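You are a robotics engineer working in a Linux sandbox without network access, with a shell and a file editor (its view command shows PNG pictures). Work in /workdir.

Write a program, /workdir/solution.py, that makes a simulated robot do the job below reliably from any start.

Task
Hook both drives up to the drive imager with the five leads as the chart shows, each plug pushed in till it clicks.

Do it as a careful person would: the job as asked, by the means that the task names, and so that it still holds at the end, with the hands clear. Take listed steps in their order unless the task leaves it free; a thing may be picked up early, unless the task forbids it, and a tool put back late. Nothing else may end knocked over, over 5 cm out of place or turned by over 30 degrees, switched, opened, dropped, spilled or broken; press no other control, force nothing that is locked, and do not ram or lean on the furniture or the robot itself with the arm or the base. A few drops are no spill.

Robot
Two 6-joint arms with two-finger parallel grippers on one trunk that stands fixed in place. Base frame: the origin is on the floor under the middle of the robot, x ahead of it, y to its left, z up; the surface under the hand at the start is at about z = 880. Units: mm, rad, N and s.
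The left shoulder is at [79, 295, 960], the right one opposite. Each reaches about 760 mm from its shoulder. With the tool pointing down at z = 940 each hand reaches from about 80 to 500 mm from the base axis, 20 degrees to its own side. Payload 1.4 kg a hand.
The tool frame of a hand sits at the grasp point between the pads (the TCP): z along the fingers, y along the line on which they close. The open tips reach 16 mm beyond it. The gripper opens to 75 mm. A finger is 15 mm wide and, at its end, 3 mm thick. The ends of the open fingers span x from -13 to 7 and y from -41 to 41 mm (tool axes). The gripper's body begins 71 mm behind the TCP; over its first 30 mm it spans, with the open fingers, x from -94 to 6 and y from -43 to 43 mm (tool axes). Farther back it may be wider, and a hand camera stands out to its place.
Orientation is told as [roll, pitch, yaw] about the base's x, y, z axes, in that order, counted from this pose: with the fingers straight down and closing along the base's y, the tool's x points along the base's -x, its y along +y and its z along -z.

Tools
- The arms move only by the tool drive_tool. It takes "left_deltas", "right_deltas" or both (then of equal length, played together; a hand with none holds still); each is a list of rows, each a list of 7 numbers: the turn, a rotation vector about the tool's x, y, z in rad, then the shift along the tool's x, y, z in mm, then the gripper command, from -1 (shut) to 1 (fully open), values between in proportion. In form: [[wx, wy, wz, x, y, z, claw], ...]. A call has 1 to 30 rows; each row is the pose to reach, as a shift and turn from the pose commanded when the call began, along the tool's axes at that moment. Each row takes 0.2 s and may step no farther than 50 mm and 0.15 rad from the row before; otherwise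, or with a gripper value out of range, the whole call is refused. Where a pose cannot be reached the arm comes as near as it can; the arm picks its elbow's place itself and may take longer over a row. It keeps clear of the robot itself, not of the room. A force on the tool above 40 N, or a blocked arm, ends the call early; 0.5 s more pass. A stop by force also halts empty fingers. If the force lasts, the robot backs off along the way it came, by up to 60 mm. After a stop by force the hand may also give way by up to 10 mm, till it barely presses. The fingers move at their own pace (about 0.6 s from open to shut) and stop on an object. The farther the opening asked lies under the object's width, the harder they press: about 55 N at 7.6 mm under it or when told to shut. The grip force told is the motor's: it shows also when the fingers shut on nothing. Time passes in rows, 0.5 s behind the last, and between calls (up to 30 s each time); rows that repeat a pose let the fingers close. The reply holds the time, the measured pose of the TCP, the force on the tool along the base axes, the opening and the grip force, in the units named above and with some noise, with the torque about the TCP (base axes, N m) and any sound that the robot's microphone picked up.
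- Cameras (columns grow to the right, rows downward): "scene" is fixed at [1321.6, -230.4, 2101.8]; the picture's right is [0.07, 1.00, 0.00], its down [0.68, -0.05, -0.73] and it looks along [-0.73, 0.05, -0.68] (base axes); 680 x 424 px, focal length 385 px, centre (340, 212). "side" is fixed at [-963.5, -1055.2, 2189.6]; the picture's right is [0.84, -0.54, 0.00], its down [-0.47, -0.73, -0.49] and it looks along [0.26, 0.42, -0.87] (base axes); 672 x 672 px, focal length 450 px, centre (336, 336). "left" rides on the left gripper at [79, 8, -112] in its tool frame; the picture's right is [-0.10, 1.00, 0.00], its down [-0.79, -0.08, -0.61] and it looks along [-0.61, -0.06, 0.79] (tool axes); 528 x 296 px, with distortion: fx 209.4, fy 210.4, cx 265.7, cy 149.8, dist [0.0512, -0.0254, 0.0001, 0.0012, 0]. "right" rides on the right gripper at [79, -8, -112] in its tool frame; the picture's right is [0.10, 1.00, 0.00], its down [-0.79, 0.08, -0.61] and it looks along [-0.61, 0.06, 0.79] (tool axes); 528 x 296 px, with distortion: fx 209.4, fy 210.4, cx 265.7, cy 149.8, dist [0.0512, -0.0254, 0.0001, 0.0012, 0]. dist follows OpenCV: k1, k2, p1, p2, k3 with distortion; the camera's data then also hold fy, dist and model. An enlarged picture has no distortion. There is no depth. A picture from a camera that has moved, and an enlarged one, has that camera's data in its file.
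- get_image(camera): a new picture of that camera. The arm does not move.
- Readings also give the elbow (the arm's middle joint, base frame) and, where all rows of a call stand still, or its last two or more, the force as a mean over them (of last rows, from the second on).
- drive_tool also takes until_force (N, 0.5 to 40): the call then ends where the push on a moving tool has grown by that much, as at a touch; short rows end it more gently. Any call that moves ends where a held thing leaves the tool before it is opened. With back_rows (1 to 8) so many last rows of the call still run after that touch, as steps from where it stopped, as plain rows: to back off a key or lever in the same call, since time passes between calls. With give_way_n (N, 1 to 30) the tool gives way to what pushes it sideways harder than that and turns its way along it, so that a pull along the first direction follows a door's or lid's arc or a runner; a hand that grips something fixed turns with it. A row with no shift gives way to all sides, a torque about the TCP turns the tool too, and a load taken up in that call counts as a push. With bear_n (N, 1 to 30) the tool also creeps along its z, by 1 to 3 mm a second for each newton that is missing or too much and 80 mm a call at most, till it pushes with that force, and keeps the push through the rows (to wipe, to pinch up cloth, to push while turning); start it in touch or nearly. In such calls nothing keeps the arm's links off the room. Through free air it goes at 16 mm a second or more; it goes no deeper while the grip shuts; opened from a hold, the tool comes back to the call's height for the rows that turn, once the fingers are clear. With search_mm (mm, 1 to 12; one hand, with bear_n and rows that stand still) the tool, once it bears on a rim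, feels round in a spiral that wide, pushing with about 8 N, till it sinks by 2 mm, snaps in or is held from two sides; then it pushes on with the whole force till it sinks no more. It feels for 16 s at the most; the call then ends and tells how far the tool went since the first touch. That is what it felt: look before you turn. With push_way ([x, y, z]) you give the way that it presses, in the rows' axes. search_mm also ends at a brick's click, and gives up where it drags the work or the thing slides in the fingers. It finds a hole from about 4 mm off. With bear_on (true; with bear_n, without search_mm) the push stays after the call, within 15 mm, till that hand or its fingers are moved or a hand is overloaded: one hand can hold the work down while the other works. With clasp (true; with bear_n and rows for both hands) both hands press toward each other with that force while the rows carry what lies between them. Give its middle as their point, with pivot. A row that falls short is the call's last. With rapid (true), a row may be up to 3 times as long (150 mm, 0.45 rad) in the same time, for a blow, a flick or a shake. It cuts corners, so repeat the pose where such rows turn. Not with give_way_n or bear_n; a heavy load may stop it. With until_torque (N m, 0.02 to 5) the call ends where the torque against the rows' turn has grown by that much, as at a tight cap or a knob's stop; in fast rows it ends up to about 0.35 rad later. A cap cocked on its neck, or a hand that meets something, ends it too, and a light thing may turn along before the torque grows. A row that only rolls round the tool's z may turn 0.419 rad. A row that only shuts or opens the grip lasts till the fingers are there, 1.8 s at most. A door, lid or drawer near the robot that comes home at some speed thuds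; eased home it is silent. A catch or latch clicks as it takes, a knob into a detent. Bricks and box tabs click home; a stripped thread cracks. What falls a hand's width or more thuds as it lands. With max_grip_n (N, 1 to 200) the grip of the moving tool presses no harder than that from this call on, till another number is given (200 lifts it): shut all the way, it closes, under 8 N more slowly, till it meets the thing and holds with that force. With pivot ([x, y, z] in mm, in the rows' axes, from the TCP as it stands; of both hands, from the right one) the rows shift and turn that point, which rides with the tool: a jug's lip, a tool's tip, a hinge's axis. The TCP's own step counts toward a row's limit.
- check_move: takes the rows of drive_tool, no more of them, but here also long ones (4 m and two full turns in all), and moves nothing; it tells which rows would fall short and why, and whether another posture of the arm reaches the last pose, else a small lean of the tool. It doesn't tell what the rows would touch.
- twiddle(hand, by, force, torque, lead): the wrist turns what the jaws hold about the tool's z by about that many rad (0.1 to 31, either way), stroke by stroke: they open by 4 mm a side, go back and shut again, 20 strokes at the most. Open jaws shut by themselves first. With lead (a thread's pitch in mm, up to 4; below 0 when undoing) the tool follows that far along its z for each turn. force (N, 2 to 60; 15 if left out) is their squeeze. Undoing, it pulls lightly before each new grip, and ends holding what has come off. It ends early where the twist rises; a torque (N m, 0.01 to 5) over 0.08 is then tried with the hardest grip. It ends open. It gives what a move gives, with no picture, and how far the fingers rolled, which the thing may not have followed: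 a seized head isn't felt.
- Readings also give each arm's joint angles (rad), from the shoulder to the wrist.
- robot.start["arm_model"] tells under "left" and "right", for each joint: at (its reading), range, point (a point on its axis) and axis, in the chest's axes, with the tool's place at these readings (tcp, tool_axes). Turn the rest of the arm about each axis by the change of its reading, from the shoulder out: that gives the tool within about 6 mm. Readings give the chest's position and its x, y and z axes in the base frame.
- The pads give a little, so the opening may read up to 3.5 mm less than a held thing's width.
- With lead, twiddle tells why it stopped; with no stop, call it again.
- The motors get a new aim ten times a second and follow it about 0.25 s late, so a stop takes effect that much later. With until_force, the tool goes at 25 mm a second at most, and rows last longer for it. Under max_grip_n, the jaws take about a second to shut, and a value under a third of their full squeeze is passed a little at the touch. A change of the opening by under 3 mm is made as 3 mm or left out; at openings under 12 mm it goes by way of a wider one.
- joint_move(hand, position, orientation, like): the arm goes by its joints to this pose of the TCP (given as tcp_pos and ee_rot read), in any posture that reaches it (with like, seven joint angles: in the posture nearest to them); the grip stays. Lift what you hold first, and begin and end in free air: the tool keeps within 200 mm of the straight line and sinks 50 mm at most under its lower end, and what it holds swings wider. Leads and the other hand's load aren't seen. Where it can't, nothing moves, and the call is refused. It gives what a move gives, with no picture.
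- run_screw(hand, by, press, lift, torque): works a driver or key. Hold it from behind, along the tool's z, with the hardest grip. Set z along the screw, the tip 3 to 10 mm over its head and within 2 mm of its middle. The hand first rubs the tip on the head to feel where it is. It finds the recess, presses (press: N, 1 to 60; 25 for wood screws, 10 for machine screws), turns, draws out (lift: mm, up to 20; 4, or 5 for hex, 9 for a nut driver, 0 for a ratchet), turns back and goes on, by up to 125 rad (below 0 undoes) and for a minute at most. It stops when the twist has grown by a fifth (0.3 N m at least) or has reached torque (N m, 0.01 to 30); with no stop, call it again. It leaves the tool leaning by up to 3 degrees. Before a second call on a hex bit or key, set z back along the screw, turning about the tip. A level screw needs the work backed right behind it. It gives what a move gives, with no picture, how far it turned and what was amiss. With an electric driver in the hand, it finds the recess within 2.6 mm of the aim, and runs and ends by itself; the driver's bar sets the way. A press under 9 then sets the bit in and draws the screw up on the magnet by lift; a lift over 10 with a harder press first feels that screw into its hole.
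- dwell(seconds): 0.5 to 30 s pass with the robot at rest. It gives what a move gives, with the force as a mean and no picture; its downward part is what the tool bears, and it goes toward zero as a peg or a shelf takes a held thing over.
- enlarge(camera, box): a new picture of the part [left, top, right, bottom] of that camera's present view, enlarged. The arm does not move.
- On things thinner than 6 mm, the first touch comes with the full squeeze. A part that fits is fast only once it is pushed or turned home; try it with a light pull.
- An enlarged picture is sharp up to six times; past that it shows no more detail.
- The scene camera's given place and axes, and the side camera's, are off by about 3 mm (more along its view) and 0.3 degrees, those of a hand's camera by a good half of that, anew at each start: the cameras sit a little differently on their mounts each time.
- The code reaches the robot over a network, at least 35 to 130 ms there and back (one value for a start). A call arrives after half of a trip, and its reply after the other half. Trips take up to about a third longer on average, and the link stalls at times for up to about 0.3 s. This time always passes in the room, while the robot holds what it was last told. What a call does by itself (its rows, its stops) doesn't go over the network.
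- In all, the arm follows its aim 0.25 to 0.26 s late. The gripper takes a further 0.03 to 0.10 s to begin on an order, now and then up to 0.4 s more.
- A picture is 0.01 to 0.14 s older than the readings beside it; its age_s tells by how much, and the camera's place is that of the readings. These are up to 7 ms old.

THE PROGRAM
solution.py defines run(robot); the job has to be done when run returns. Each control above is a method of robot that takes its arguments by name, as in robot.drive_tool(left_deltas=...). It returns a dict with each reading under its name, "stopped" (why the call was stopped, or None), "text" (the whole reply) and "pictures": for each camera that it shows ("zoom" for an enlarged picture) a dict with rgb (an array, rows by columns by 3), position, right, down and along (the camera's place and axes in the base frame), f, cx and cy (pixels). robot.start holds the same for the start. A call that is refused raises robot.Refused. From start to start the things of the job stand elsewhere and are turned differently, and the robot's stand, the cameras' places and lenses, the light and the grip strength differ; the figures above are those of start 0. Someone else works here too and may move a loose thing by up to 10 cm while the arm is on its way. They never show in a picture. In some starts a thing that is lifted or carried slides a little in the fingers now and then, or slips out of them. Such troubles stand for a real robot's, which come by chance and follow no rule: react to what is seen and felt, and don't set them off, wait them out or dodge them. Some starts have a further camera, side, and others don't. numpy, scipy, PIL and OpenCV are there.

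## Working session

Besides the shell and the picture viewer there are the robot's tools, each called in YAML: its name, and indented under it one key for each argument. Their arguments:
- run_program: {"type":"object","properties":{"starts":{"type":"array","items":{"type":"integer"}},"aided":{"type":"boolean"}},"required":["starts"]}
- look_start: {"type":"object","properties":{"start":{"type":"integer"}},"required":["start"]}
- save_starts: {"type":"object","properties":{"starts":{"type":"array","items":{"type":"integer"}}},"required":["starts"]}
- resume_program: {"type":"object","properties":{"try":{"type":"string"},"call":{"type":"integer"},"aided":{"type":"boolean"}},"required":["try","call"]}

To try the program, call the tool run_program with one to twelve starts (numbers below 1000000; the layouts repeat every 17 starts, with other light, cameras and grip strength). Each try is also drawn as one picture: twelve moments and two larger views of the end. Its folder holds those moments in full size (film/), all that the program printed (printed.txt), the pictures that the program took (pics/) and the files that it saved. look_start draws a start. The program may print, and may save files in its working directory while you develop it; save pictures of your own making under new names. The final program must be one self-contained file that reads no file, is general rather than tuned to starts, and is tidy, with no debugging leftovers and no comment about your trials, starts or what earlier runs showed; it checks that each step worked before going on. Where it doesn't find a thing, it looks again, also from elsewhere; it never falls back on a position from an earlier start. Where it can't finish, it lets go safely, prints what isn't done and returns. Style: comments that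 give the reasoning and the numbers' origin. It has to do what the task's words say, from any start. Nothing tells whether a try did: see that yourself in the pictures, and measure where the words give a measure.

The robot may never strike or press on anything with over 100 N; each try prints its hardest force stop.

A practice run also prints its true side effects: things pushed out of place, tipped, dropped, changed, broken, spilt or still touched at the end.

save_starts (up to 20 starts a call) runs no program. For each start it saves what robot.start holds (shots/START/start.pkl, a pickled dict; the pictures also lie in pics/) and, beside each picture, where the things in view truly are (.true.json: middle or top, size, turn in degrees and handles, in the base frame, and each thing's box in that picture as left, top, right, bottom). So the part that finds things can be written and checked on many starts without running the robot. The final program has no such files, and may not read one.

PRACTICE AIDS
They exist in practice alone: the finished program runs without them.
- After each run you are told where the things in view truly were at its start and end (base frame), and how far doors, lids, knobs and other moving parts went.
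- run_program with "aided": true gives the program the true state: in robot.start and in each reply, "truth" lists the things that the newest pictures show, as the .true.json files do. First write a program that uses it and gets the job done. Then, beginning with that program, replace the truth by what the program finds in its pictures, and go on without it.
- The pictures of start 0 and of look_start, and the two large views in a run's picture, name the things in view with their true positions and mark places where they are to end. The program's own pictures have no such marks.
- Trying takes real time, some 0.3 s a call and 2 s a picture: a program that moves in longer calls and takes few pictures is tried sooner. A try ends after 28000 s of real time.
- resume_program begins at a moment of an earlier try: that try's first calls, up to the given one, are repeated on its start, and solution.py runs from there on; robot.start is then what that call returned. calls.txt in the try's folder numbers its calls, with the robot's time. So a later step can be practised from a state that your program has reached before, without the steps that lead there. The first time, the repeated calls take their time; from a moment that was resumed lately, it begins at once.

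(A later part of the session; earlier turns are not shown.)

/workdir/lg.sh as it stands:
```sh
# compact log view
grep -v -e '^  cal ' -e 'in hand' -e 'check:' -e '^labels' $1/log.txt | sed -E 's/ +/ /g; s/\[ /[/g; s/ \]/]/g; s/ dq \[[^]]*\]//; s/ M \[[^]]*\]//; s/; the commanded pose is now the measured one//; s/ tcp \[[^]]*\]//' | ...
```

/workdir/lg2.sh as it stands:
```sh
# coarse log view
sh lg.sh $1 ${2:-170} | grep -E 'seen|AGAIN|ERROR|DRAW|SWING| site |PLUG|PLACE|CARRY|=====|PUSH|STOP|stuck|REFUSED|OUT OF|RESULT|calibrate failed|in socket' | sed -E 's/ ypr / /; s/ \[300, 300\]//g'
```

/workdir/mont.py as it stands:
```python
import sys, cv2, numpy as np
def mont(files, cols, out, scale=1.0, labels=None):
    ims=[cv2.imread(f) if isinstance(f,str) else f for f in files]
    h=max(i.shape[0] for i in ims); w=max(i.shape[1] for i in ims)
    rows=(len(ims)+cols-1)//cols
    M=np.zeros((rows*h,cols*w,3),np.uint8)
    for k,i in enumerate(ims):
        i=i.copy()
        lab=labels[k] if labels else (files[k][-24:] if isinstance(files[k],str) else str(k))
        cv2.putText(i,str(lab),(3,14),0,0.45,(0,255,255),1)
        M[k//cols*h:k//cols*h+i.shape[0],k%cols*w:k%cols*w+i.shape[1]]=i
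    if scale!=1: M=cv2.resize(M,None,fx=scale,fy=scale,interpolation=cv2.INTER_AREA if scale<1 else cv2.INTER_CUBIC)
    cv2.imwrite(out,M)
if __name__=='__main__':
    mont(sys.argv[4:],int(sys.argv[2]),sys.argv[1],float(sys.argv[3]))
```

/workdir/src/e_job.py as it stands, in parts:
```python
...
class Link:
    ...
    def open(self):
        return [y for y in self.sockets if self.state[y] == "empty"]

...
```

```bash
cd /workdir && cat src/c_arm.py
```

```text
# ---------------------------------------------------------------- one arm

# The finger's pad in the tool's x and z, from its outline in the hand camera's picture.
PAD = np.array([(7, 15), (-5, 15), (-15, 2), (-25, -15), (-36, -35), (-94, -62), (10, -62)], float)
LENS = {"f": 209.4, "centre": np.array([265.7, 149.8]), "size": np.array([528, 296])}
BENCH_Z = 740.0
FIRST_SPREAD = np.array([0.04, 0.02, 0.02, 0.05, 0.05, 0.05, 20, 20, 10, 1.5, 1.5, 1.5])
DRIFT = np.r_[np.full(3, 0.001), np.full(3, 0.002), np.full(3, 0.3), np.zeros(3)]   # from look to look
PLAY = np.r_[np.full(3, 0.005), np.full(3, 1.0)]   # what sag and backlash add to the camera's pose


def hand_points(opening):
    """Points on the fingers, the gripper's body and the camera (tool frame)."""
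    pad = np.vstack([np.linspace(a, b, 6) for a, b in zip(PAD, np.roll(PAD, -1, axis=0))])
    fingers = [(x, side * y, z) for x, z in pad for side in (1, -1)
               for y in (opening / 2, opening / 2 + 3 + 0.36 * (15 - z))]
    body = block(np.linspace(-94, 10, 5), np.linspace(-55, 55, 5), (-71, -130, -200))
    return np.vstack([fingers, body, block((65, 95), (-24, 24), (-127, -97))])


def keeps_clear(heights, tool, opening):
    points = apply(tool, hand_points(opening))
    return np.all(points[:, 2] > read_plan(heights, points) - 5)


class Arm:
    """Moves one hand in the bench frame and learns, from pictures of the devices, how its
    readings differ from where it truly is."""

    def __init__(self, robot, side):
        self.robot, self.side, self.sign = robot, side, 1 if side == "left" else -1
        self.reply = robot.start
        self.told, self.in_step = self.read(), True     # the last command, and whether it is known exactly
        self.opening = self.reply[side + "_width"]
        self.mount = inv(self.read()) @ camera_pose(robot.start["pictures"][side])
        # Errors of the six joint readings (rad), the bench origin in the base frame and the
        # camera's error on its mount (mm), with their covariance.
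        self.errors = np.zeros(12)
        self.spread = np.diag(FIRST_SPREAD**2)
        self.play = np.eye(4)            # what these left unexplained at the last look (tool frame)
        self.mat, self.oriented = None, False   # the mat's hue in its camera, and whether it has found the devices
        self.aim = np.array([0.0, 0.7])  # how far beside a socket to aim: the joints' friction lands a plug low

    def get(self, name):
        return np.array(self.reply[f"{self.side}_{name}"])

    def read(self):
        return pose(turn("xyz", self.get("ee_rot")) @ DOWN, self.get("tcp_pos"))

    def true_from(self, read):
        return shift(*-self.errors[6:9]) @ forward(self.sign, inverse(self.sign, read)[0] + self.errors[:6]) @ self.play

    def joints_for(self, tool):
        q, stretch = inverse(self.sign, shift(*self.errors[6:9]) @ tool @ inv(self.play))
        return q - self.errors[:6], stretch

    def read_for(self, tool):
        return forward(self.sign, self.joints_for(tool)[0])

    def tool(self):
        return self.true_from(self.read())

    def camera_on_tool(self):
        return shift(*self.errors[9:]) @ self.mount

    def slack(self, tool):
        """How far inside the arm's reach a pose lies (rad; 250 mm of stretch count as one)."""
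        q, stretch = self.joints_for(tool)
        return min((q - JOINT_LOW).min(), (JOINT_HIGH - q).min(), (MOST_STRETCH - stretch) / 250)

    def eased(self, tool):
        """The pose with its fingers leant outward as far as the wrist's range and the reach ask."""
        x, y, _ = tool[:3, 3] + self.errors[6:9] - arm_root(self.sign)
        axis = np.array([y, -x, 0]) / np.hypot(x, y)
        for _ in range(12):
            q, stretch = self.joints_for(tool)
            excess = max((q[3] - JOINT_HIGH[3]) / 2, (stretch - MOST_STRETCH) / 300)
            if excess <= 0:
                break
            tool = pose(Rotation.from_rotvec(axis * min(excess + 0.002, 0.1)).as_matrix() @ tool[:3, :3], tool[:3, 3])
        return tool

    def rows_between(self, start, goal, speed):
        """Readings along a straight line, the wrist's joints turning evenly, within a row's limits."""
        q0, q1 = self.joints_for(start)[0], self.joints_for(goal)[0]
        count = 1
        while True:
            rows = [self.read_for(self.eased(pose(self.true_from(forward(self.sign, q0 + (q1 - q0) * share))[:3, :3],
                                                  (start + (goal - start) * share)[:3, 3])))
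                    for share in np.linspace(0, 1, count + 1)[1:-1]] + [self.read_for(goal)]
            steps = np.array([untwist(inv(a) @ b) for a, b in zip([self.read_for(start)] + rows, rows)])
            pace = max(np.linalg.norm(steps[:, :3], axis=1).max() / 0.13, np.linalg.norm(steps[:, 3:], axis=1).max() / 42)
            if pace <= speed or count > 200:
                return rows
            count = int(np.ceil(count * pace / speed))

    def move(self, *goals, opening=None, hold=1, speed=1.0, smooth=False):
        """Pass through these poses and hold the last for some rows. False if the arm didn't get there."""
        goals = [self.true_from(self.told), *map(self.eased, goals)]
        if any(self.slack(goal) < -0.08 for goal in goals[1:]):
            log("OUT OF REACH", [round(self.slack(goal), 2) for goal in goals], pstr(goals[-1]))  #dbg
            return False
        path = [row for start, goal in zip(goals, goals[1:]) for row in self.rows_between(start, goal, speed)]
        if smooth:    # a mean over 4 rows, one swing of a hanging lead, doesn't set it swinging
            joints = np.array([inverse(self.sign, T)[0] for T in [self.told] * 3 + path + path[-1:] * 3])
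            path = [forward(self.sign, joints[k:k + 4].mean(0)) for k in range(len(joints) - 3)]
        self.opening = self.opening if opening is None else opening
        return self.drive(path + [self.read_for(goals[-1])] * hold)

    def drive(self, reads, **options):
        """Send a row for each of these readings. False if the robot stopped or refused."""
        for first in range(0, len(reads), 30):
            part = reads[first:first + 30]
            try:
                self.reply = self.robot.drive_tool(**self.rows(part), **options)
            except self.robot.Refused:
                log("REFUSED", sys.exc_info()[1])  #dbg
                return False
            self.told = part[-1]
            if self.reply["stopped"]:
                log("STOP", self.reply["stopped"])  #dbg
                self.told, self.in_step = self.read(), False
                return False
        return True

    def rows(self, reads):
        claw = float(self.opening / 37.5 - 1)
        return {self.side + "_deltas": [[*map(float, untwist(inv(self.told) @ T)), claw] for T in reads]}

    def free_of_itself(self, *tools):
        """Whether the robot's own body lets the hand pass through these poses."""
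        try:
            reply = self.robot.check_move(**self.rows([self.read_for(self.eased(T)) for T in tools]))
        except self.robot.Refused:
            return False
        if "would fall short" in reply["text"]: log("   check:", reply["text"][:150])  #dbg
        return "would fall short" not in reply["text"]

    def travel(self, *goals, **options):
        """Move into free air. Rows count from the last command, which isn't known after a stop or
        a row that fell short: a move by the joints to where the hand is makes it known again."""
        arrived = self.move(*goals, **options)
        if np.linalg.norm((self.told - self.read())[:3, 3]) > 16:
            log("FELL SHORT", (self.told - self.read())[:3, 3])  #dbg
            self.told, self.in_step, arrived = self.read(), False, False
        if not self.in_step and self.tool()[2, 3] > 70:
            log("RESYNC", (self.told - self.read())[:3, 3])  #dbg
            self.told = self.read()
            try:
                self.reply = self.robot.joint_move(hand=self.side, position=self.get("tcp_pos").tolist(),
                                                   orientation=self.get("ee_rot").tolist(),
                                                   like=self.get("joint angles").tolist())
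                self.in_step = not self.reply["stopped"]
            except self.robot.Refused:
                pass
        return arrived

    def touch_down(self, tool, beyond=0.0):
        """Go down to a pose, or this far beyond it, unless the fingers touch before: in free air the
        force reads under 4 N, seldom 5. Friction leaves the hand up to 10 mm behind its command, the more the
        farther out it is. Tells how far above the pose it ends."""
        lag = (self.true_from(self.told) - self.tool())[:3, 3]
        aim = shift(*lag[:2], np.clip(lag[2], -3, 0) + 1) @ tool
        step = np.linalg.norm((self.told[:3, 3] - arm_root(self.sign))[:2]) / 120
        moving = self.move(*(shift(z=z) @ aim for z in (16, 11, 8, 6, 4, 2, 0)), speed=0.3)
        for _ in range(5):
            short = self.tool()[2, 3] - tool[2, 3]
            log("    short", round(short, 1), (self.tool() - tool)[:2, 3], "F", self.get("wrist_force"))  #dbg
            if not moving or short < 1 - beyond or self.get("wrist_force")[2] > (6.5 if short > 2 else 4.5):
                break
            aim = shift(z=-step) @ aim
            moving = self.move(aim, speed=0.05)
        return self.tool()[2, 3] - tool[2, 3]

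    def folded(self, outward):
        """Drawn in and raised: the whole hand is then more than 370 mm above the bench."""
        bearing = self.sign * outward
        place = arm_root(self.sign) + [190 * np.cos(bearing), 190 * np.sin(bearing), 180]
        return self.true_from(tool_pose(place, bearing, 0.6))

    def park(self):
        """Fold the arm first and only then swing it, so that it passes over what stands by."""
        if np.linalg.norm((self.true_from(self.told) - self.folded(0.4))[:3, 3]) > 20:
            x, y, _ = self.told[:3, 3] - arm_root(self.sign)
            self.move(self.folded(max(0.0, self.sign * np.arctan2(y, x))), self.folded(0.4), opening=75, hold=0)

    def hidden_by_hand(self, view):
        """A mask of what the fingers and the gripper's body cover in this hand's picture."""
        inner = self.get("width") / 2 - 1.5
        fingers = [[(x + dx, side * y, z + 2) for x, z in PAD for dx in (2, -2)
                    for y in (inner, inner + 6.5 + 0.36 * (15 - z))] for side in (1, -1)]
        tool = view.camera @ inv(self.camera_on_tool())
        return view.covered_by(apply(tool, solid) for solid in fingers + [block((-96, 8), (-60, 60), (-75, -62))])

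    def look(self, at=None, width=None):
        """A picture of the whole view, or of a patch this wide (mm) round a point."""
        box = np.r_[0, 0, LENS["size"]]
        if at is not None:
            point = apply(inv(self.tool() @ self.camera_on_tool()), at)
            half = LENS["size"] / 2 * np.clip(width * LENS["f"] / point[2] / LENS["size"][0], 1 / 6, 1)
            middle = np.clip(LENS["centre"] + LENS["f"] * point[:2] / point[2], half, LENS["size"] - half)
            box = np.r_[middle - half, middle + half]
        picture = self.robot.enlarge(camera=self.side, box=[int(round(b)) for b in box])["pictures"]["zoom"]
        read = camera_pose(picture) @ inv(self.mount)
        view = View(picture, self.true_from(read) @ self.camera_on_tool(), self.mat)
        view.read = read
        return view

    def pin(self, views, camera, spread, hidden):
        """Fit pictures from one pose, the widest first, to the devices, from this guess of the camera's
        pose and its covariance. Gives the share of edges found in the best one, and both anew."""
        best = 0.0
        for view in views:
            guess, view.camera = view.camera, camera
            mask = np.maximum(self.hidden_by_hand(view), view.covered_by(hidden))
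            fit = fit_devices(view, spread, mask, least=10 if best else 25)
            view.camera = guess
            log("  cal fit", fit and round(fit[2], 2), fit and untwist(inv(camera) @ fit[0]) * [57, 57, 57, 1, 1, 1])  #dbg
            if fit and fit[2] > 0.5:
                camera, spread, best = fit[0], np.linalg.inv(np.linalg.inv(spread) + fit[1]), max(best, fit[2])
        return best, camera, spread

    def calibrate(self, views, hidden=()):
        """Learn the arm's errors from these pictures by a Kalman filter's step. Tells whether the
        devices were recognised. If they fit poorly, what was learnt in other postures is doubted."""
        def camera(errors):
            tool = shift(*-errors[6:9]) @ forward(self.sign, joints + errors[:6])
            return tool @ shift(*errors[9:]) @ self.mount

        joints = inverse(self.sign, views[0].read)[0]
        expected = camera(self.errors)
        J = np.array([untwist(inv(expected) @ camera(self.errors + d)) / 1e-4 for d in np.eye(12) * 1e-4]).T
        best = (0.0,)
        for doubt in (DRIFT, FIRST_SPREAD / 2):
            if best[0] < 0.7:
                prior = self.spread + np.diag(doubt**2)
                before = J @ prior @ J.T + np.diag(PLAY**2)
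                fit = self.pin(views, expected, before, hidden)
                best = (*fit, before, prior) if fit[0] > best[0] + 0.1 else best
        if not best[0]:
            log("calibrate failed")  #dbg
            return False
        _, found, after, before, prior = best
        gain = prior @ J.T @ np.linalg.inv(before)
        self.errors = self.errors + gain @ untwist(inv(expected) @ found)
        self.spread = prior - gain @ (before - after) @ gain.T
        self.play = self.camera_on_tool() @ inv(camera(self.errors)) @ found @ inv(self.camera_on_tool())
        for view in views:
            view.camera = found
        return True

    def find_devices(self):
        """Look for the devices from above, from further places if need be."""
        for x, y, yaw in ((450, 170, 0.0), (450, 40, -0.3), (360, 170, 0.0), (480, 280, 0.0), (380, 20, -0.3)):
            self.errors, self.play, self.mat = np.r_[np.zeros(8), BENCH_Z, np.zeros(3)], np.eye(4), None
            self.spread = np.diag(FIRST_SPREAD**2)
            self.move(tool_pose((x, self.sign * y, 230), self.sign * yaw, 0.0))
            view = self.look()
            x, y, yaw, score = labels_in(view)
            log("labels", self.side, x, y, yaw, score)  #dbg
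            # A turn of the devices on the bench is the same as an error of the arm's first joint.
            root = arm_root(self.sign) * [1, 1, 0]
            self.errors[0], self.mat = self.sign * yaw, view.mat
            self.errors[6:9] = root + turn("z", -yaw) @ ([x, y, BENCH_Z] - root)
            if score > 0.25 and self.calibrate([self.look((20, 0, 40), 560)]):
                # A single view tells turns from shifts only poorly: stay open to the next ones.
                self.spread += np.diag(FIRST_SPREAD**2) / 16
                self.oriented = True
                return True
        return False

    def look_over(self, plan, x, y):
        """Add a patch of 560 x 300 mm round this point to the plan. It is seen in the upper half of
        the picture, which the fingers don't hide; 260 mm is as high as they can point straight down."""
        for back in np.arange(x - 70, -210, -10):
            tool = self.eased(tool_pose((back, max(y, UPSTAND_Y + 110), 260), 0, 0))
            camera = tool @ self.camera_on_tool()
            ray = camera[:3, :3] @ (0, -LENS["centre"][1] / LENS["f"], 1)
            if camera[0, 3] - ray[0] * camera[2, 3] / ray[2] < x - 130:
                break
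        self.travel(tool, opening=75)
        self.calibrate([self.look()], plan.seated)
        for opening in (75, 14):     # what the fingers hide at one opening shows at the other
            if opening != self.opening:
                self.move(opening=opening, hold=2)
            view = self.look((x, y, 0), 560)
            plan.add(view, self.hidden_by_hand(view))
```

```bash
cd /workdir && sh lg2.sh runs/030_start43 220 | sed -n 1,40p; cat pic.py; grep -n "" runs/030_start43/calls.txt | sed -n 60,118p | cut -c1-110
```

```text
===== ('source serial', 'imager source serial')
20 seen blue (-60,123,-14) (-73,69,-14) | green (-48,15,5) (-42,-39,6) | red (-128,-117,-5) (-123,-61,-5) [300, 132] | yellow (4,352,12) (-8,407,12) | yellow (25,-384,2) (24,-328,1) [300,
CARRY blue [-67.08 96.82] by right at [-212.8 133.87] longer 150.0 lean 0.15 to -258.0 cost 8 177
51 seen blue (-66,-284,2) (-84,-227,0) | green (-41,-39,6) (-48,15,6) | red (-127,-117,-5) (-122,-61,-5) | yellow (-6,407,12) (4,352,12) | yellow (25,-385,1) (24,-329,1) [300, 
CARRY red [-125.06 -89.15] by left at [-264.42 -50.18] longer 174.0 lean 0.0 to 252.0 cost 106 232
86 seen blue (-84,-226,0) (-67,-283,2) | green (-48,16,6) (-42,-39,5) | red (-108,185,-24) (-53,280,-7) | yellow (-7,407,11) (3,352,12) | yellow (23,-328,0) (24,-384,2) [300, 3
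CARRY red [-81.3 232.61] by left at [-213.5 291.15] longer 150.0 lean 0.0 to 252.0 cost 0 166
116 seen blue (-84,-227,0) (-67,-282,2) | green (-48,15,5) (-42,-38,5) | red (-208,216,-12) [24] | yellow (-7,406,11) (4,351,11) | yellow (24,-383,2) (23,-327,1)
PLUG green [-48.7 15.7 5.6] [5.8 0.8 1.] to 177.0 left tilt 0.5
 PUSH FAILED False
155 seen blue (-84,-226,0) (-67,-283,2) | green (-57,36,45) (-46,15,3) | red (-208,216,-12) [24] | yellow (25,-384,2) (23,-328,0) | yellow (-8,407,11) (4,352,11)
PLUG green [-47. 15.6 5.3] [3.4 4. 0.9] to 3 left tilt 0.5
 PUSH FAILED False
193 seen blue (-84,-226,0) (-67,-283,2) | green (-45,44,41) (-44,20,1) | red (-208,216,-12) [24] | yellow (25,-384,1) (24,-328,0) | yellow (-7,408,12) (3,353,11)
CARRY green [-45.41 32.27] by left at [-184.31 -8.53] longer 150.0 lean 0.0 to 90.0 cost 0 0
223 seen blue (-84,-226,0) (-67,-283,2) | green (-79,37,-8) (-74,131,5) | red (-208,216,-12) [24] | yellow (-7,407,12) (4,352,11) | yellow (24,-384,2) (23,-328,0)
PLUG green [-79.5 37.3 5.6] [-8.2 0.3 2.1] to 3 left tilt 0.5
237 seen blue (-84,-226,0) (-67,-283,2) | green (-79,36,-8) (-74,131,6) | red (-208,216,-12) [24] | yellow (-7,407,11) (4,352,10) | yellow (25,-384,1) (24,-328,0)
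PLUG green [-79.6 37. 5.7] [-8.5 0.1 2.4] to 3 left tilt 0.5
 PUSH OK
260 seen green (-68,126,39) [300] | red (-209,216,-13) [12] | yellow (4,352,10) [144]
PLUG green [-68.6 126.6 5.7] [39. 0.1 3.5] to 177.0 left tilt 0.5
STOP stopped in row 5 (left hand): the arm was blocked
 PUSH OK
===== ('source data', 'imager source data')
291 seen blue (-84,-226,0) (-67,-282,2) | red (-208,216,-12) [24] | yellow (-7,407,11) (4,352,11) | yellow (25,-383,1) (24,-327,2)
296 seen blue (-84,-226,0) (-67,-282,2) | red (-208,216,-12) [24] | yellow (-7,407,11) (4,352,11) | yellow (25,-383,1) (24,-327,2)
306 seen blue (-84,-226,0) (-67,-282,2) | red (-209,218,-9 SIDE) [18] | yellow (-8,407,12) (3,352,11) | yellow (25,-383,1) (24,-327,2)
NO CARRY red [-209.29 218.83] 0
===== ('source power', 'imager source power')
318 seen blue (-84,-226,0) (-67,-283,2) | red (-208,216,-12) [24] | yellow (-7,407,11) (4,352,11) | yellow (25,-384,2) (24,-327,3)
CARRY yellow [-1.38 380.04] by left at [-152.63 354.4] longer 150.0 lean 0.0 to 300.0 cost 0 36
344 seen blue (-84,-226,0) (-67,-282,2) | red (-208,216,-12) [24] | yellow (-68,345,2) (-71,272,-1) | yellow (25,-383,2) (24,-326,2)
PLUG yellow [-71.1 272.6 5.3] [-1.7 -0.7 -0.1] to 90 left tilt 0.5
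STOP stopped in row 6 (left hand): the arm was blocked
 PUSH OK
368 seen red (-207,216,-12) [24] | yellow (-78,281,62) [300]
PLUG yellow [-78.8 281.9 5.] [62.1 -1.3 2.3] to 249.0 left tilt 0.5
STOP stopped in row 5 (left hand): the arm was blocked
 PUSH OK
import sys,glob,json,re,os
from mont import mont
import subprocess
def pics(run):
    # map call number -> zoom picture
    R=[json.loads(l) for l in open(run+'/rec.jsonl')]
    calls=[r['n'] for r in R if r['call']=='enlarge']
    files=sorted(glob.glob(run+'/pics/*_zoom.png'),key=lambda f:int(os.path.basename(f).split('_')[0]))
    return dict(zip(calls,files))
if __name__=='__main__':
    run=sys.argv[1]; m=pics(run); fs=[]
    for a in sys.argv[4:]:
        if a.startswith('p'): fs.append(f'{run}/plan{int(a[1:]):03d}.png')
        else: fs.append(m[min(c for c in m if c>=int(a))])
    print(fs)
    subprocess.run(['python3','mont.py','v/m.png',sys.argv[2],sys.argv[3],*fs])
60:60 106.3 s drive_tool
61:61 106.5 s enlarge
62:62 109.0 s drive_tool
63:63 110.3 s drive_tool
64:64 111.6 s drive_tool
65:65 112.6 s drive_tool
66:66 113.7 s drive_tool
67:67 114.7 s drive_tool
68:68 116.8 s drive_tool
69:69 118.1 s drive_tool
70:70 124.9 s drive_tool
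71:71 130.8 s drive_tool
72:72 134.7 s drive_tool
73:73 135.9 s drive_tool
74:74 137.4 s drive_tool
75:75 141.7 s drive_tool
76:76 143.9 s drive_tool
77:77 144.1 s enlarge
78:78 144.3 s enlarge
79:79 145.9 s drive_tool
80:80 146.2 s enlarge
81:81 149.0 s drive_tool
82:82 151.1 s drive_tool
83:83 151.2 s enlarge
84:84 151.4 s enlarge
85:85 153.1 s drive_tool
86:86 153.2 s enlarge
87:87 163.4 s check_move
88:88 163.6 s check_move
89:89 167.8 s drive_tool
90:90 168.0 s enlarge
91:91 169.5 s drive_tool
92:92 169.7 s enlarge
93:93 172.2 s drive_tool
94:94 173.3 s drive_tool
95:95 174.4 s drive_tool
96:96 175.4 s drive_tool
97:97 176.5 s drive_tool
98:98 177.5 s drive_tool
99:99 179.2 s drive_tool
100:100 180.4 s drive_tool
101:101 185.5 s drive_tool
102:102 189.2 s drive_tool
103:103 190.7 s drive_tool
104:104 192.1 s drive_tool
105:105 196.5 s drive_tool
106:106 198.7 s drive_tool
107:107 198.9 s enlarge
108:108 199.1 s enlarge
109:109 200.7 s drive_tool
110:110 200.8 s enlarge
111:111 203.6 s drive_tool
112:112 205.7 s drive_tool
113:113 205.8 s enlarge
114:114 206.1 s enlarge
115:115 207.7 s drive_tool
116:116 207.8 s enlarge
117:117 215.1 s drive_tool
118:118 215.2 s enlarge
```

```bash
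cd /workdir && python3 - <<'E'
import cv2,numpy as np
ims=[cv2.imread(f'runs/030_start43/plan{n}.png') for n in ('020','051','086','116')]
print([i.shape for i in ims])
h=max(i.shape[0] for i in ims)
m=np.vstack(ims)
s=1400/m.shape[0]
cv2.imwrite('v/m.png',cv2.resize(m,None,fx=min(1,s),fy=min(1,s),interpolation=cv2.INTER_AREA))
E
```

```text
[(400, 720, 3), (400, 720, 3), (400, 720, 3), (400, 720, 3)]
```

View /workdir/v/m.png

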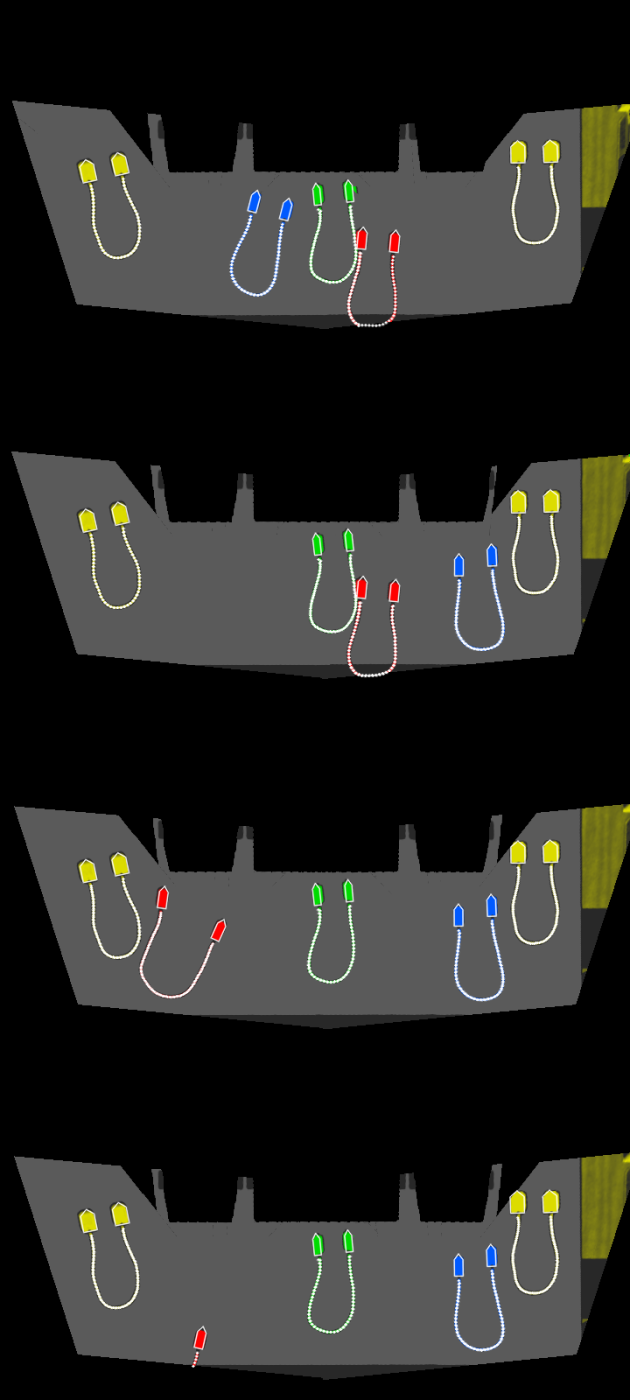

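```bash
cd /workdir && grep -n "" runs/030_start43/log.txt | sed -n '/CARRY red/,/PLUG green/p' | grep -v "cal fit" | cut -c1-230 | head -50; python3 - <<'E'
import json
R=[json.loads(l) for l in open('/workdir/runs/030_start43/rec.jsonl')]
for r in R:
    if 97<=r['n']<=106:
        print({k:(v if k not in('args','kw') else None) for k,v in r.items() if k in('n','call','stopped','heard','left_tcp_pos','left_width','left_wrist_force','clock')} if 'left_width' in r else list(r.keys()))
E
```

```text
27:CARRY red [-125.06  -89.15] by left at [-264.42  -50.18] longer 174.0 lean 0.0 to 252.0 cost 106 232
29:   cord offset [-3.  0.] 0.83
30:    short 2.8 [-0.8   1.18] F [ 0.4 -0.9  0.2]
31:    short 0.1 [-1.54 -0.09] F [0.  1.2 1.7]
32:    short 0.1 [-1.54 -0.18] F [0.4 0.  1.7]
33:    short 0.1 [-1.54 -0.18] F [0.  0.7 2. ]
34:    short 0.1 [-1.54 -0.18] F [ 0.  -0.7  0.7]
35:67    down left [-268.3  -49.6   16.1] [49.1  0.3 -0.5] cmd-read [ -1.1   1.7 -15.7] dq [  1  45   4 -39   1  -1] F [-0.1 -0.5  1.7] M [-0.08  0.08  0.01] w 21.6 0.1  
36:68    shut left [-268.2  -49.4   16.1] [49.   0.3 -0.4] cmd-read [ -1.2   1.5 -15.7] dq [  2  44   6 -41   2   0] F [-0.1  2.2  1.4] M [-0.02 -0.02 -0.05] w 1.8 58.9  
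37:72    laid left [-221.9  259.2   33.5] [-89.7  -0.2   0.3] cmd-read [  0.1   0.8 -12.8] dq [ -2  64   9 -67   1  -8] F [ 0.3 -0.1  0.3] M [0.   0.03 0.03] w 1.6 59.0  
40:86 seen blue (-84,-226,0) (-67,-283,2) [300, 300] | green (-48,16,6) (-42,-39,5) [300, 300] | red (-108,185,-24) (-53,280,-7) [300, 300] | yellow (-7,407,11) (3,352,12) [300, 300] | yellow (23,-328,0) (24,-384,2) [300, 300]
41:CARRY red [-81.3  232.61] by left at [-213.5   291.15] longer 150.0 lean 0.0 to 252.0 cost 0 166
43:   cord offset [-3. -2.] 0.88
44:    short 11.2 [-2.6  -0.64] F [0.1 0.4 0. ]
45:    short 9.3 [-2.22 -0.37] F [-0.1 -0.3 -0.3]
46:    short 7.5 [-2.52 -1.1 ] F [-1.7  0.5  1.7]
47:    short 5.8 [-1.96 -0.09] F [ 0.6 -0.5  0.3]
48:    short 4.2 [-2.67 -0.08] F [ 0.1 -0.5 -0.7]
49:98    down left [-219.3  287.6   18.8] [-121.8    0.1   -0.1] cmd-read [  0.5   0.8 -13.7] dq [ -7  83  11 -94  -2  -7] F [-0.5 -0.5  2.3] M [-0.04  0.02 -0.02] w 21.9 0.0  
50:99    shut left [-219.1  287.6   18.8] [-121.8    0.1   -0.1] cmd-read [  0.3   0.8 -13.7] dq [ -7  82  12 -94  -2  -7] F [-0.3 -0.3  1.9] M [-0.04  0.03 -0.01] w 1.9 58.8  
51:102    laid left [-224.2  259.7   34.1] [-89.8   0.   -0.3] cmd-read [  2.4   0.3 -13.2] dq [ -4  65  11 -81   2  -8] F [0.5 0.1 0.9] M [0.   0.02 0.03] w 1.8 59.3  
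54:116 seen blue (-84,-227,0) (-67,-282,2) [300, 300] | green (-48,15,5) (-42,-38,5) [300, 300] | red (-208,216,-12) [24] | yellow (-7,406,11) (4,351,11) [300, 300] | yellow (24,-383,2) (23,-327,1) [300, 300]
55:PLUG green [-48.7  15.7   5.6] ypr [5.8 0.8 1. ] to 177.0 left tilt 0.5
179:NO CARRY red [-209.29  218.83] 0
180:===== ('source power', 'imager source power')
183:318 seen blue (-84,-226,0) (-67,-283,2) [300, 300] | red (-208,216,-12) [24] | yellow (-7,407,11) (4,352,11) [300, 300] | yellow (25,-384,2) (24,-327,3) [300, 300]
184:CARRY yellow [ -1.38 380.04] by left at [-152.63  354.4 ] longer 150.0 lean 0.0 to 300.0 cost 0 36
186:   cord offset [-3. -2.] 0.85
187:    short 2.3 [ 0.48 -0.31] F [-0.3  1.   1.8]
188:    short 1.9 [ 0.48 -0.12] F [-1.  -0.4  5. ]
189:326    down left [-155.   351.3   17.9] [-79.5  -0.1   0.3] cmd-read [-1.6 -0.1 -4.4] dq [  1  16   4 -15   1   2] F [-1.  -0.4  5. ] M [-0.02  0.07  0.02] w 22.1 0.1  
190:327    shut left [-157.   350.8   17.9] [-79.3  -0.1  -0.2] cmd-read [ 0.4  0.4 -4.2] dq [  0  15   5 -24   3  -2] F [-2.1  0.1  4.4] M [-0.07  0.02 -0.02] w 1.4 59.2  
191:330    laid left [-220.7  306.7   22.4] [-90.1  -0.3   0.3] cmd-read [-1.3  1.4 -1.4] dq [-3  8  2 -5  4 -1] F [0.3 0.6 1.3] M [-0.03 -0.04 -0.01] w 1.4 59.0  
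194:344 seen blue (-84,-226,0) (-67,-282,2) [300, 300] | red (-208,216,-12) [24] | yellow (-68,345,2) (-71,272,-1) [300, 300] | yellow (25,-383,2) (24,-326,2) [300, 300]
195:PLUG yellow [-71.1 272.6   5.3] ypr [-1.7 -0.7 -0.1] to 90 left tilt 0.5
197:   hover [-72.6 271.3   7.5] ypr [-1.6  0.1  0.1] 0.9609375
198:    short 1.9 [-1.1   0.09] F [-0.2 -1.  -0.1]
199:    short -0.5 [-1.63 -0.01] F [-2.4  0.2  2.8]
200:349    down left [-81.2 271.5  19. ] [ -1.7 -28.3  -0.1] cmd-read [ 0.2  0.1 -2.4] dq [  1  10   4 -17   2   1] F [-2.4  0.2  2.8] M [0.03 0.02 0.  ] w 33.8 0.1  
201:350    shut left [-81.  271.5  19. ] [ -1.7 -28.3  -0. ] cmd-read [-0.   0.1 -2.4] dq [  0   9   5 -17   1   1] F [-1.3 -0.1  1.6] M [0.04 0.06 0.01] w 23.0 58.9  
202:    in hand [-2.2  0.7 14.2] ypr [ 179.8  -28.1 -179.7] 0.79
205:    tip [-13.8   1.1   2.4] ypr [ 0.  -0.4  0.4] miss [ 0.51 -4.46] aim [0.  0.7] tcp [436.   97.9 797.3]
206:    in hand [-2.3  0.6 14.4] ypr [ 179.9  -28.3 -179.8] 0.88
209:    tip [-0.1 -0.1  0.1] ypr [-0.2 -0.   0.1] miss [-0.09 -0.24] aim [0.  0.7] tcp [451.   98.2 796.4]
210:   push 18 None 2.2 [-4.3  0.6  1.1]
211:   push 26 None 4.7 [ 0.1 -0.2 -1.7]
212:STOP stopped in row 6 (left hand): the arm was blocked; the commanded pose is now the measured one
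213:   push 32 snap 6.8 [ 0.  -1.1 -3.6]
214:  PUSH OK
215:RESYNC [-5.03 -4.98 -0.65]
['n', 'call', 'kw', 'r', 'text']
['n', 'call', 'kw', 'r', 'text']
['n', 'call', 'kw', 'r', 'text']
['n', 'call', 'kw', 'r', 'text']
['n', 'call', 'kw', 'r', 'text']
['n', 'call', 'kw', 'r', 'text']
['n', 'call', 'kw', 'r', 'text']
['n', 'call', 'kw', 'r', 'text']
['n', 'call', 'kw', 'r', 'text']
['n', 'call', 'kw', 'r', 'text']
```

```bash
cd /workdir && cat src/dbg.py; cat cs.py; python3 cs.py 030 | tail -70
```

```text
import json, pickle, builtins, sys, traceback
np.set_printoptions(suppress=True, linewidth=200, precision=2)
def log(*a):
    with open('log.txt','a') as f: builtins.print(*a,file=f)
class Rec:
    def __init__(s,robot): pickle.dump(robot.start,open('start.pkl','wb')); s.robot=robot; s.start=robot.start; s.Refused=robot.Refused; s.n=0
    def __getattr__(s,name):
        def f(**kw):
            r=getattr(s.robot,name)(**kw); s.n+=1; s.last=r
            with open('rec.jsonl','a') as fh:
                fh.write(json.dumps({'n':s.n,'call':name,'kw':kw,'r':{k:v for k,v in r.items() if k not in('pictures','text')},'text':r['text'][:300]},default=lambda o:o.tolist())+'\n')
            return r
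        return f
def state(A,tag=''):
    T=A.tool(); e=Rotation.from_matrix(T[:3,:3]@DOWN).as_euler('ZYX',degrees=True)
    q=inverse(A.sign,A.read())[0]; qt=inverse(A.sign,A.told)[0]
    extra={k:v for k,v in A.reply.items() if not k.startswith(('left','right','chest','pictures','text','clock','stopped','truth','arm_model','stops so far'))}
    log(A.robot.n,tag,A.side,T[:3,3].round(1),e.round(1),'cmd-read',(A.told-A.read())[:3,3].round(1),'dq',np.round((qt-q)*1000).astype(int),'F',A.get('wrist_force'),'M',A.get('ft_torque'),'w',A.get('width'),A.get('finger_force'),A.reply['stopped'] or '',extra or '')
def outside(robot,X,r,cams=('scene',)):
    for cam in cams:
        p=robot.start['pictures'][cam] if cam in robot.start['pictures'] else robot.get_image(camera=cam)['pictures'][cam]
        d=np.array(X,float)-p['position']; u,v=p['cx']+p['f']*(d@p['right'])/(d@p['along']), p['cy']+p['f']*(d@p['down'])/(d@p['along'])
        h=r*p['f']/np.linalg.norm(d); H,W=p['rgb'].shape[:2]
        robot.enlarge(camera=cam,box=[int(max(0,u-h)),int(max(0,v-h*H/W)),int(min(W,u+h)),int(min(H,v+h*H/W))])
def pstr(T):
    return f"{T[:3,3].round(1)} ypr {Rotation.from_matrix(T[:3,:3]).as_euler('ZYX',degrees=True).round(1)}"
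def overlay(view,plugs,name=None,k=2,devices=False):
    im=cv2.resize(view.rgb[:,:,::-1].astype(np.uint8),None,fx=k,fy=k,interpolation=cv2.INTER_CUBIC)
    for colour,T,*rest in plugs:
        _,uv,_,c=plug_outline(view,T,KIND[colour])
        for p,cc in zip(uv,c): cv2.circle(im,tuple(np.clip((p*k-0.5)*8,-9e4,9e4).round().astype(int).tolist()),7,(255,255,255) if cc else (255,0,255),-1,cv2.LINE_AA,3)
        if rest: cv2.putText(im,'%.2f'%rest[0],tuple(np.clip(view.project(T[:3,3])*k,-9e3,9e3).astype(int).tolist()),0,0.4,(255,255,0),1)
    if devices:
        for p in device_edges_in(view,view.camera,np.zeros(view.size[::-1],np.float32))[1]: cv2.circle(im,tuple(((p*k-0.5)*8).round().astype(int).tolist()),6,(0,255,0),-1,cv2.LINE_AA,3)
    if name: cv2.imwrite(name,im)
    return im
def keep(view,name):
    with open(name+'.pkl','wb') as f: pickle.dump({'rgb':view.rgb.astype(np.uint8),'f':view.f,'cx':view.centre[0],'cy':view.centre[1],'camera':view.camera,'mat':view.mat,'hidden':getattr(view,'hidden',np.zeros(1)).astype(bool)},f)
def draw_plan(P,plugs=(),cords=(),name=None,marks=()):
    im=np.zeros(P.grain.shape+(3,),np.float32); im[P.grain<3]=40; im+=P.maps['mat'][...,None]*50
    for c,bgr in (('blue',(255,90,0)),('green',(0,220,0)),('red',(0,0,255)),('yellow',(0,220,220))):
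        m=P.maps[c][...,None]; im=im*(1-m)+m*np.array(bgr)
    im=im[::-1,::-1].astype(np.uint8).copy()
    def px(p): return tuple(int(round(8*a)) for a in ((GRID[0,-1,1]-p[1])/CELL,(GRID[-1,0,0]-p[0])/CELL))
    for c,T,*sh in plugs:
        w=WIDTH[KIND[c]]/2; pts=[px(p) for p in apply(T,[(-14,-w,0),(14,-w,0),(24,0,0),(14,w,0),(-14,w,0)])]
        cv2.polylines(im,[np.array(pts)],True,(255,255,255) if abs(T[2,2])>0.8 else (255,0,255),1,cv2.LINE_AA,3)
        if sh: cv2.putText(im,'%d'%(100*sh[0]),tuple(a//8+4 for a in pts[2]),0,0.33,(255,255,255))
    for c in cords:
        for p in c: cv2.circle(im,px(p),8,(255,255,255),-1,cv2.LINE_AA,3)
    for p in marks: cv2.circle(im,px(p),40,(255,0,255),1,cv2.LINE_AA,3)
    if name: cv2.imwrite(name,im)
    return im
def show(job):
    n=job.arms[0].robot.n
    draw_plan(job.plan,[(l.colour,T) for l in job.loose for T in l.plugs],[c for l in job.loose for c in l.cords],'plan%03d.png'%n)
    log(n,'seen',' | '.join(l.colour+' '+' '.join('(%d,%d,%d%s)'%(T[0,3],T[1,3],np.degrees(heading(T)),'' if lies_flat(T) else ' SIDE') for T in l.plugs)+' %s'%[len(c)*6-6 for c in l.cords] for l in job.loose))
_pending=[]; _look=Arm.look; _drive=Arm.drive
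def _flush():
    with open('views.jsonl','a') as f:
        for n,v in _pending: f.write(json.dumps({'n':n,'camera':v.camera.tolist(),'mat':v.mat.tolist()})+'\n')
    _pending.clear()
def _mylook(self,*a,**k):
    v=_look(self,*a,**k); _pending.append((getattr(self.robot,'n',0),v)); return v
def _mydrive(self,*a,**k):
    _flush(); return _drive(self,*a,**k)
Arm.look=_mylook; Arm.drive=_mydrive
import sys,glob,re,numpy as np
for run in sorted(sum([glob.glob(f'runs/{a}_*') for a in sys.argv[1:]],[])):
    L=open(run+'/log.txt').read().split('\n')
    for i,l in enumerate(L):
        if l.startswith('CARRY ') and 'by' in l:
            m=re.match(r'CARRY (\w+) \[(.*?)\] by (\w+) at \[(.*?)\] longer ([\d.]+) lean ([\d.]+) to (-?[\d.]+)',l); y=float(m[7])
            j=next((j for j in range(i,len(L)) if ' seen ' in L[j]),None)
            if j is None: continue
            blk='\n'.join(L[i:j]); w=re.findall(r'shut.* w ([\d.]+)',blk)
            j2=j
            while j2+1<len(L) and (' seen ' in L[j2+1] or 'cal fit' in L[j2+1] or 'calibrate' in L[j2+1]): j2+=1
            j2=max(k for k in range(j,j2+1) if ' seen ' in L[k])
            best=None
            for part in L[j2].split(' seen ')[1].split('|'):
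                if part.split()[:1]==[m[1]]:
                    P=np.array([[int(a) for a in t] for t in re.findall(r'\((-?\d+),(-?\d+),(-?\d+)',part)])
                    if best is None or abs(P[:,1].mean()-y)<abs(best[0][:,1].mean()-y): best=(P,part)
            s='FAILED' if 'CARRY FAILED' in blk else ''
            if best is not None:
                P=best[0][np.argsort(-best[0][:,1])]; s+=f" off {P[:,1].mean()-y:4.0f} gap {np.ptp(P[:,1]):3d} x {P[:,0]} h {P[:,2]} {'SIDE' if 'SIDE' in best[1] else ''}"
            print(run[5:].replace('_start','/'),m[1][0],m[3][0].upper(),'at',np.array(m[4].split(),float).round().astype(int),'lg',m[5][:3],'ln',m[6],'w',w[:1],'to',int(y),s)
030/34 b R at [-227  114] lg 150 ln 0.16 w ['2.3'] to -288  off   -7 gap  60 x [-76 -58] h [0 0] 
030/34 y L at [-184  269] lg 150 ln 0.0 w ['2.3'] to 366  off   -8 gap  88 x [-64 -78] h [  0 -10] 
030/34 y L at [-218  378] lg 150 ln 0.0 w ['2.0'] to 366  off    6 gap  77 x [-67 -75] h [3 0] 
030/34 r L at [-181 -195] lg 150 ln 0.03 w ['2.3'] to 258  off    0 gap  74 x [-64 -82] h [ 2 -4] 
030/34 y R at [  85 -350] lg 150 ln 0.0 w ['2.0'] to -114  off   -4 gap  75 x [-73 -67] h [8 1] 
030/37 g L at [-224   25] lg 150 ln 0.0 w ['1.8'] to 204  off   22 gap 106 x [-78 -74] h [19  1] 
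030/37 b R at [-191   11] lg 150 ln 0.0 w ['2.2'] to -270  off    4 gap  72 x [-77 -64] h [ 3 -2] 
030/37 r L at [-221  -94] lg 150 ln 0.0 w ['2.2'] to 264  off   -2 gap  78 x [-69 -74] h [ 1 -5] 
030/37 y L at [ 54 382] lg 150 ln 0.0 w ['2.0'] to 294  off    0 gap  73 x [-63 -73] h [ 1 -4] 
030/37 y R at [ 103 -410] lg 198 ln 0.37 w [] to -114 FAILED off -257 gap  46 x [209 240] h [35 35] 
030/37 b R at [-220 -281] lg 150 ln 0.0 w ['2.2'] to -300  off   -9 gap  62 x [-79 -73] h [-3 -2] 
030/37 y R at [ 105 -412] lg 198 ln 0.38 w ['2.0'] to -168  off   46 gap  17 x [-120  -50] h [32 37] 
030/38 r L at [-198 -204] lg 150 ln 0.22 w ['2.3'] to 264  off   10 gap  79 x [-64 -72] h [ 7 -3] 
030/38 y R at [-183 -295] lg 150 ln 0.0 w ['2.2'] to -138  off   -4 gap  83 x [-68 -61] h [ 6 -2] 
030/38 b R at [-254  160] lg 150 ln 0.12 w ['2.3'] to -270  off    0 gap  63 x [-75 -57] h [2 0] 
030/38 y L at [-102  418] lg 150 ln 0.0 w ['1.7'] to 294  off    0 gap  77 x [-68 -75] h [ 2 -3] 
030/39 b R at [-201  138] lg 150 ln 0.0 w ['2.3'] to -270  off    0 gap  76 x [-72 -68] h [ 3 -3] 
030/39 y L at [-135  333] lg 150 ln 0.0 w ['2.3'] to 396  off   13 gap  68 x [-69 -67] h [5 1] 
030/39 g L at [-218   16] lg 150 ln 0.0 w ['0.0'] to 90 FAILED off  -62 gap  45 x [-85 -73] h [ 11 -15] 
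030/39 g L at [-217   19] lg 150 ln 0.0 w ['0.0'] to 90 FAILED off  -62 gap  45 x [-85 -73] h [ 10 -14] 
030/39 r L at [-214  -25] lg 162 ln 0.0 w ['2.3'] to 264  off   -7 gap  76 x [-57 -84] h [ 0 -9] 
030/39 y R at [ 115 -340] lg 150 ln 0.0 w ['2.3'] to -114  off   24 gap  69 x [-90 -89] h [-27 -27] 
030/42 b R at [-239  138] lg 150 ln 0.07 w ['2.2'] to -270  off   -8 gap  87 x [-80 -66] h [  3 -11] 
030/42 r L at [-247 -103] lg 150 ln 0.0 w ['1.9'] to 252  off    4 gap  80 x [-74 -82] h [4 0] 
030/42 y L at [-141  341] lg 150 ln 0.0 w ['2.2'] to 294  off   10 gap  78 x [-70 -70] h [6 0] 
030/42 y R at [ -34 -391] lg 186 ln 0.0 w ['1.8'] to -114  off   34 gap  75 x [-110  -36] h [30 12] 
030/43 b R at [-213  134] lg 150 ln 0.15 w ['2.7'] to -258  off    2 gap  57 x [-84 -66] h [0 2] 
030/43 r L at [-264  -50] lg 174 ln 0.0 w ['1.8'] to 252  off  -20 gap  95 x [ -53 -108] h [ -7 -24] 
030/43 r L at [-214  291] lg 150 ln 0.0 w ['1.9'] to 252  off  -36 gap   0 x [-208] h [-12] 
030/43 g L at [-184   -9] lg 150 ln 0.0 w ['2.1'] to 90  off   -6 gap  94 x [-74 -79] h [ 5 -8] 
030/43 y L at [-153  354] lg 150 ln 0.0 w ['1.4'] to 300  off    8 gap  73 x [-68 -71] h [ 2 -1] 
030/43 y R at [-128 -360] lg 150 ln 0.0 w ['2.2'] to -114  off  -12 gap  80 x [-70 -70] h [ 4 -3] 
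030/43 y R at [-222 -127] lg 150 ln 0.0 w ['2.2'] to -126  off   -5 gap  70 x [-77 -69] h [3 2] 
030/44 b R at [-201  207] lg 150 ln 0.3 w ['2.1'] to -270  off    2 gap  32 x [-76 -71] h [-1 20] 
030/44 r L at [-250 -166] lg 186 ln 0.25 w ['1.8'] to 264  off  -30 gap  41 x [ -47 -103] h [-24 -26] 
030/44 y L at [-130  387] lg 150 ln 0.0 w ['2.3'] to 294  off    6 gap  87 x [-66 -67] h [ 6 -5] 
030/44 y R at [  65 -292] lg 150 ln 0.0 w ['2.3'] to -114  off  -20 gap  36 x [-75 -89] h [59  3] 
030/44 y R at [-226 -130] lg 150 ln 0.0 w ['2.1'] to -126  off   -0 gap  61 x [-88 -71] h [40 41] 
030/46 r L at [-208 -156] lg 150 ln 0.01 w ['2.5'] to 264  off    4 gap  69 x [-71 -79] h [1 0] 
030/46 y R at [-172 -334] lg 150 ln 0.0 w ['1.9'] to -114  off   -8 gap  73 x [-64 -60] h [ 3 -1] 
030/46 b R at [-227  101] lg 150 ln 0.0 w ['1.9'] to -270  off    4 gap  74 x [-73 -66] h [ 5 -2] 
030/46 y L at [ 48 423] lg 150 ln 0.0 w ['1.9'] to 294  off  -11 gap  70 x [-61 -81] h [-1 -4] 
030/47 b R at [-199   65] lg 150 ln 0.0 w ['2.0'] to -264  off   25 gap 122 x [-89 -72] h [24 -3] 
030/47 r L at [-208 -147] lg 150 ln 0.2 w ['2.3'] to 264  off   -0 gap  67 x [-58 -74] h [ 0 -8] 
030/47 y L at [105 344] lg 150 ln 0.0 w ['2.3'] to 294  off  -20 gap  62 x [-68 -73] h [6 9] 
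030/47 y R at [-126 -364] lg 162 ln 0.0 w ['2.0'] to -96  off   16 gap  78 x [-84 -54] h [17  9] 
030/47 b R at [-232 -281] lg 150 ln 0.0 w ['2.0'] to -276  off    4 gap  81 x [-75 -64] h [ 5 -2] 
030/49 r L at [-255   15] lg 210 ln 0.0 w ['1.8'] to 294  off  -66 gap  40 x [ -43 -147] h [-43 -56] 
030/49 b R at [-194  143] lg 150 ln 0.61 w ['1.5'] to -270  off  -30 gap  44 x [-72 -66] h [-9 -7] 
030/49 r L at [-171  349] lg 150 ln 0.0 w ['1.8'] to 264  off   -0 gap  73 x [-78 -78] h [-6 -3] 
030/49 y L at [ 27 343] lg 150 ln 0.0 w ['1.5'] to 294  off   -4 gap  80 x [-65 -76] h [ 0 -2] 
030/49 y R at [-148 -371] lg 162 ln 0.0 w [] to -114 FAILED off -254 gap  55 x [0 6] h [6 6] 
030/49 y R at [-148 -371] lg 162 ln 0.0 w [] to -114 FAILED off -254 gap  55 x [0 6] h [6 6] 
030/49 y R at [-148 -371] lg 162 ln 0.0 w [] to -114 FAILED off -254 gap  55 x [0 6] h [6 7] 
030/49 y R at [-121 -349] lg 198 ln 0.0 w ['1.8'] to -114  off   47 gap  30 x [-117  -40] h [28 29] 
030/50 b R at [-261  -10] lg 210 ln 0.0 w ['2.2'] to -258  off   76 gap  56 x [-147  -35] h [53 32] 
030/50 r L at [-258 -118] lg 198 ln 0.0 w ['1.9'] to 264  off  -50 gap  56 x [ -32 -131] h [-27 -51] 
030/50 y R at [-128 -390] lg 198 ln 0.0 w ['2.2'] to -72  off   47 gap  38 x [-111  -28] h [30 26] 
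030/50 y R at [-177 -125] lg 150 ln 0.0 w ['2.2'] to -360  off   -9 gap  60 x [-71 -58] h [-10   2] 
030/50 b R at [-179 -293] lg 150 ln 0.0 w ['2.2'] to -258  off  -28 gap  35 x [-83 -68] h [-24  -1] 
030/50 y R at [-213 -363] lg 162 ln 0.0 w ['2.2'] to -114  off   -0 gap  77 x [-84 -55] h [-2  2] 
030/53 b R at [-227  125] lg 150 ln 0.0 w ['1.6'] to -276  off    6 gap  76 x [-78 -72] h [ 4 -2] 
030/53 y L at [-67 317] lg 150 ln 0.0 w ['2.0'] to 396  off    6 gap  67 x [-67 -67] h [ 1 -1] 
030/53 r L at [-172  -85] lg 162 ln 0.08 w ['2.3'] to 264  off   18 gap  59 x [-77 -64] h [6 4] 
030/53 y R at [ -28 -369] lg 150 ln 0.0 w [] to -114 FAILED off -266 gap  56 x [125 121] h [-3 -4] 
030/53 y R at [ -27 -368] lg 150 ln 0.0 w [] to -114 FAILED off -266 gap  57 x [126 122] h [-3 -4] 
030/53 y R at [  -7 -339] lg 186 ln 0.01 w ['2.0'] to -114  off   45 gap  78 x [-128  -39] h [36 18] 
```

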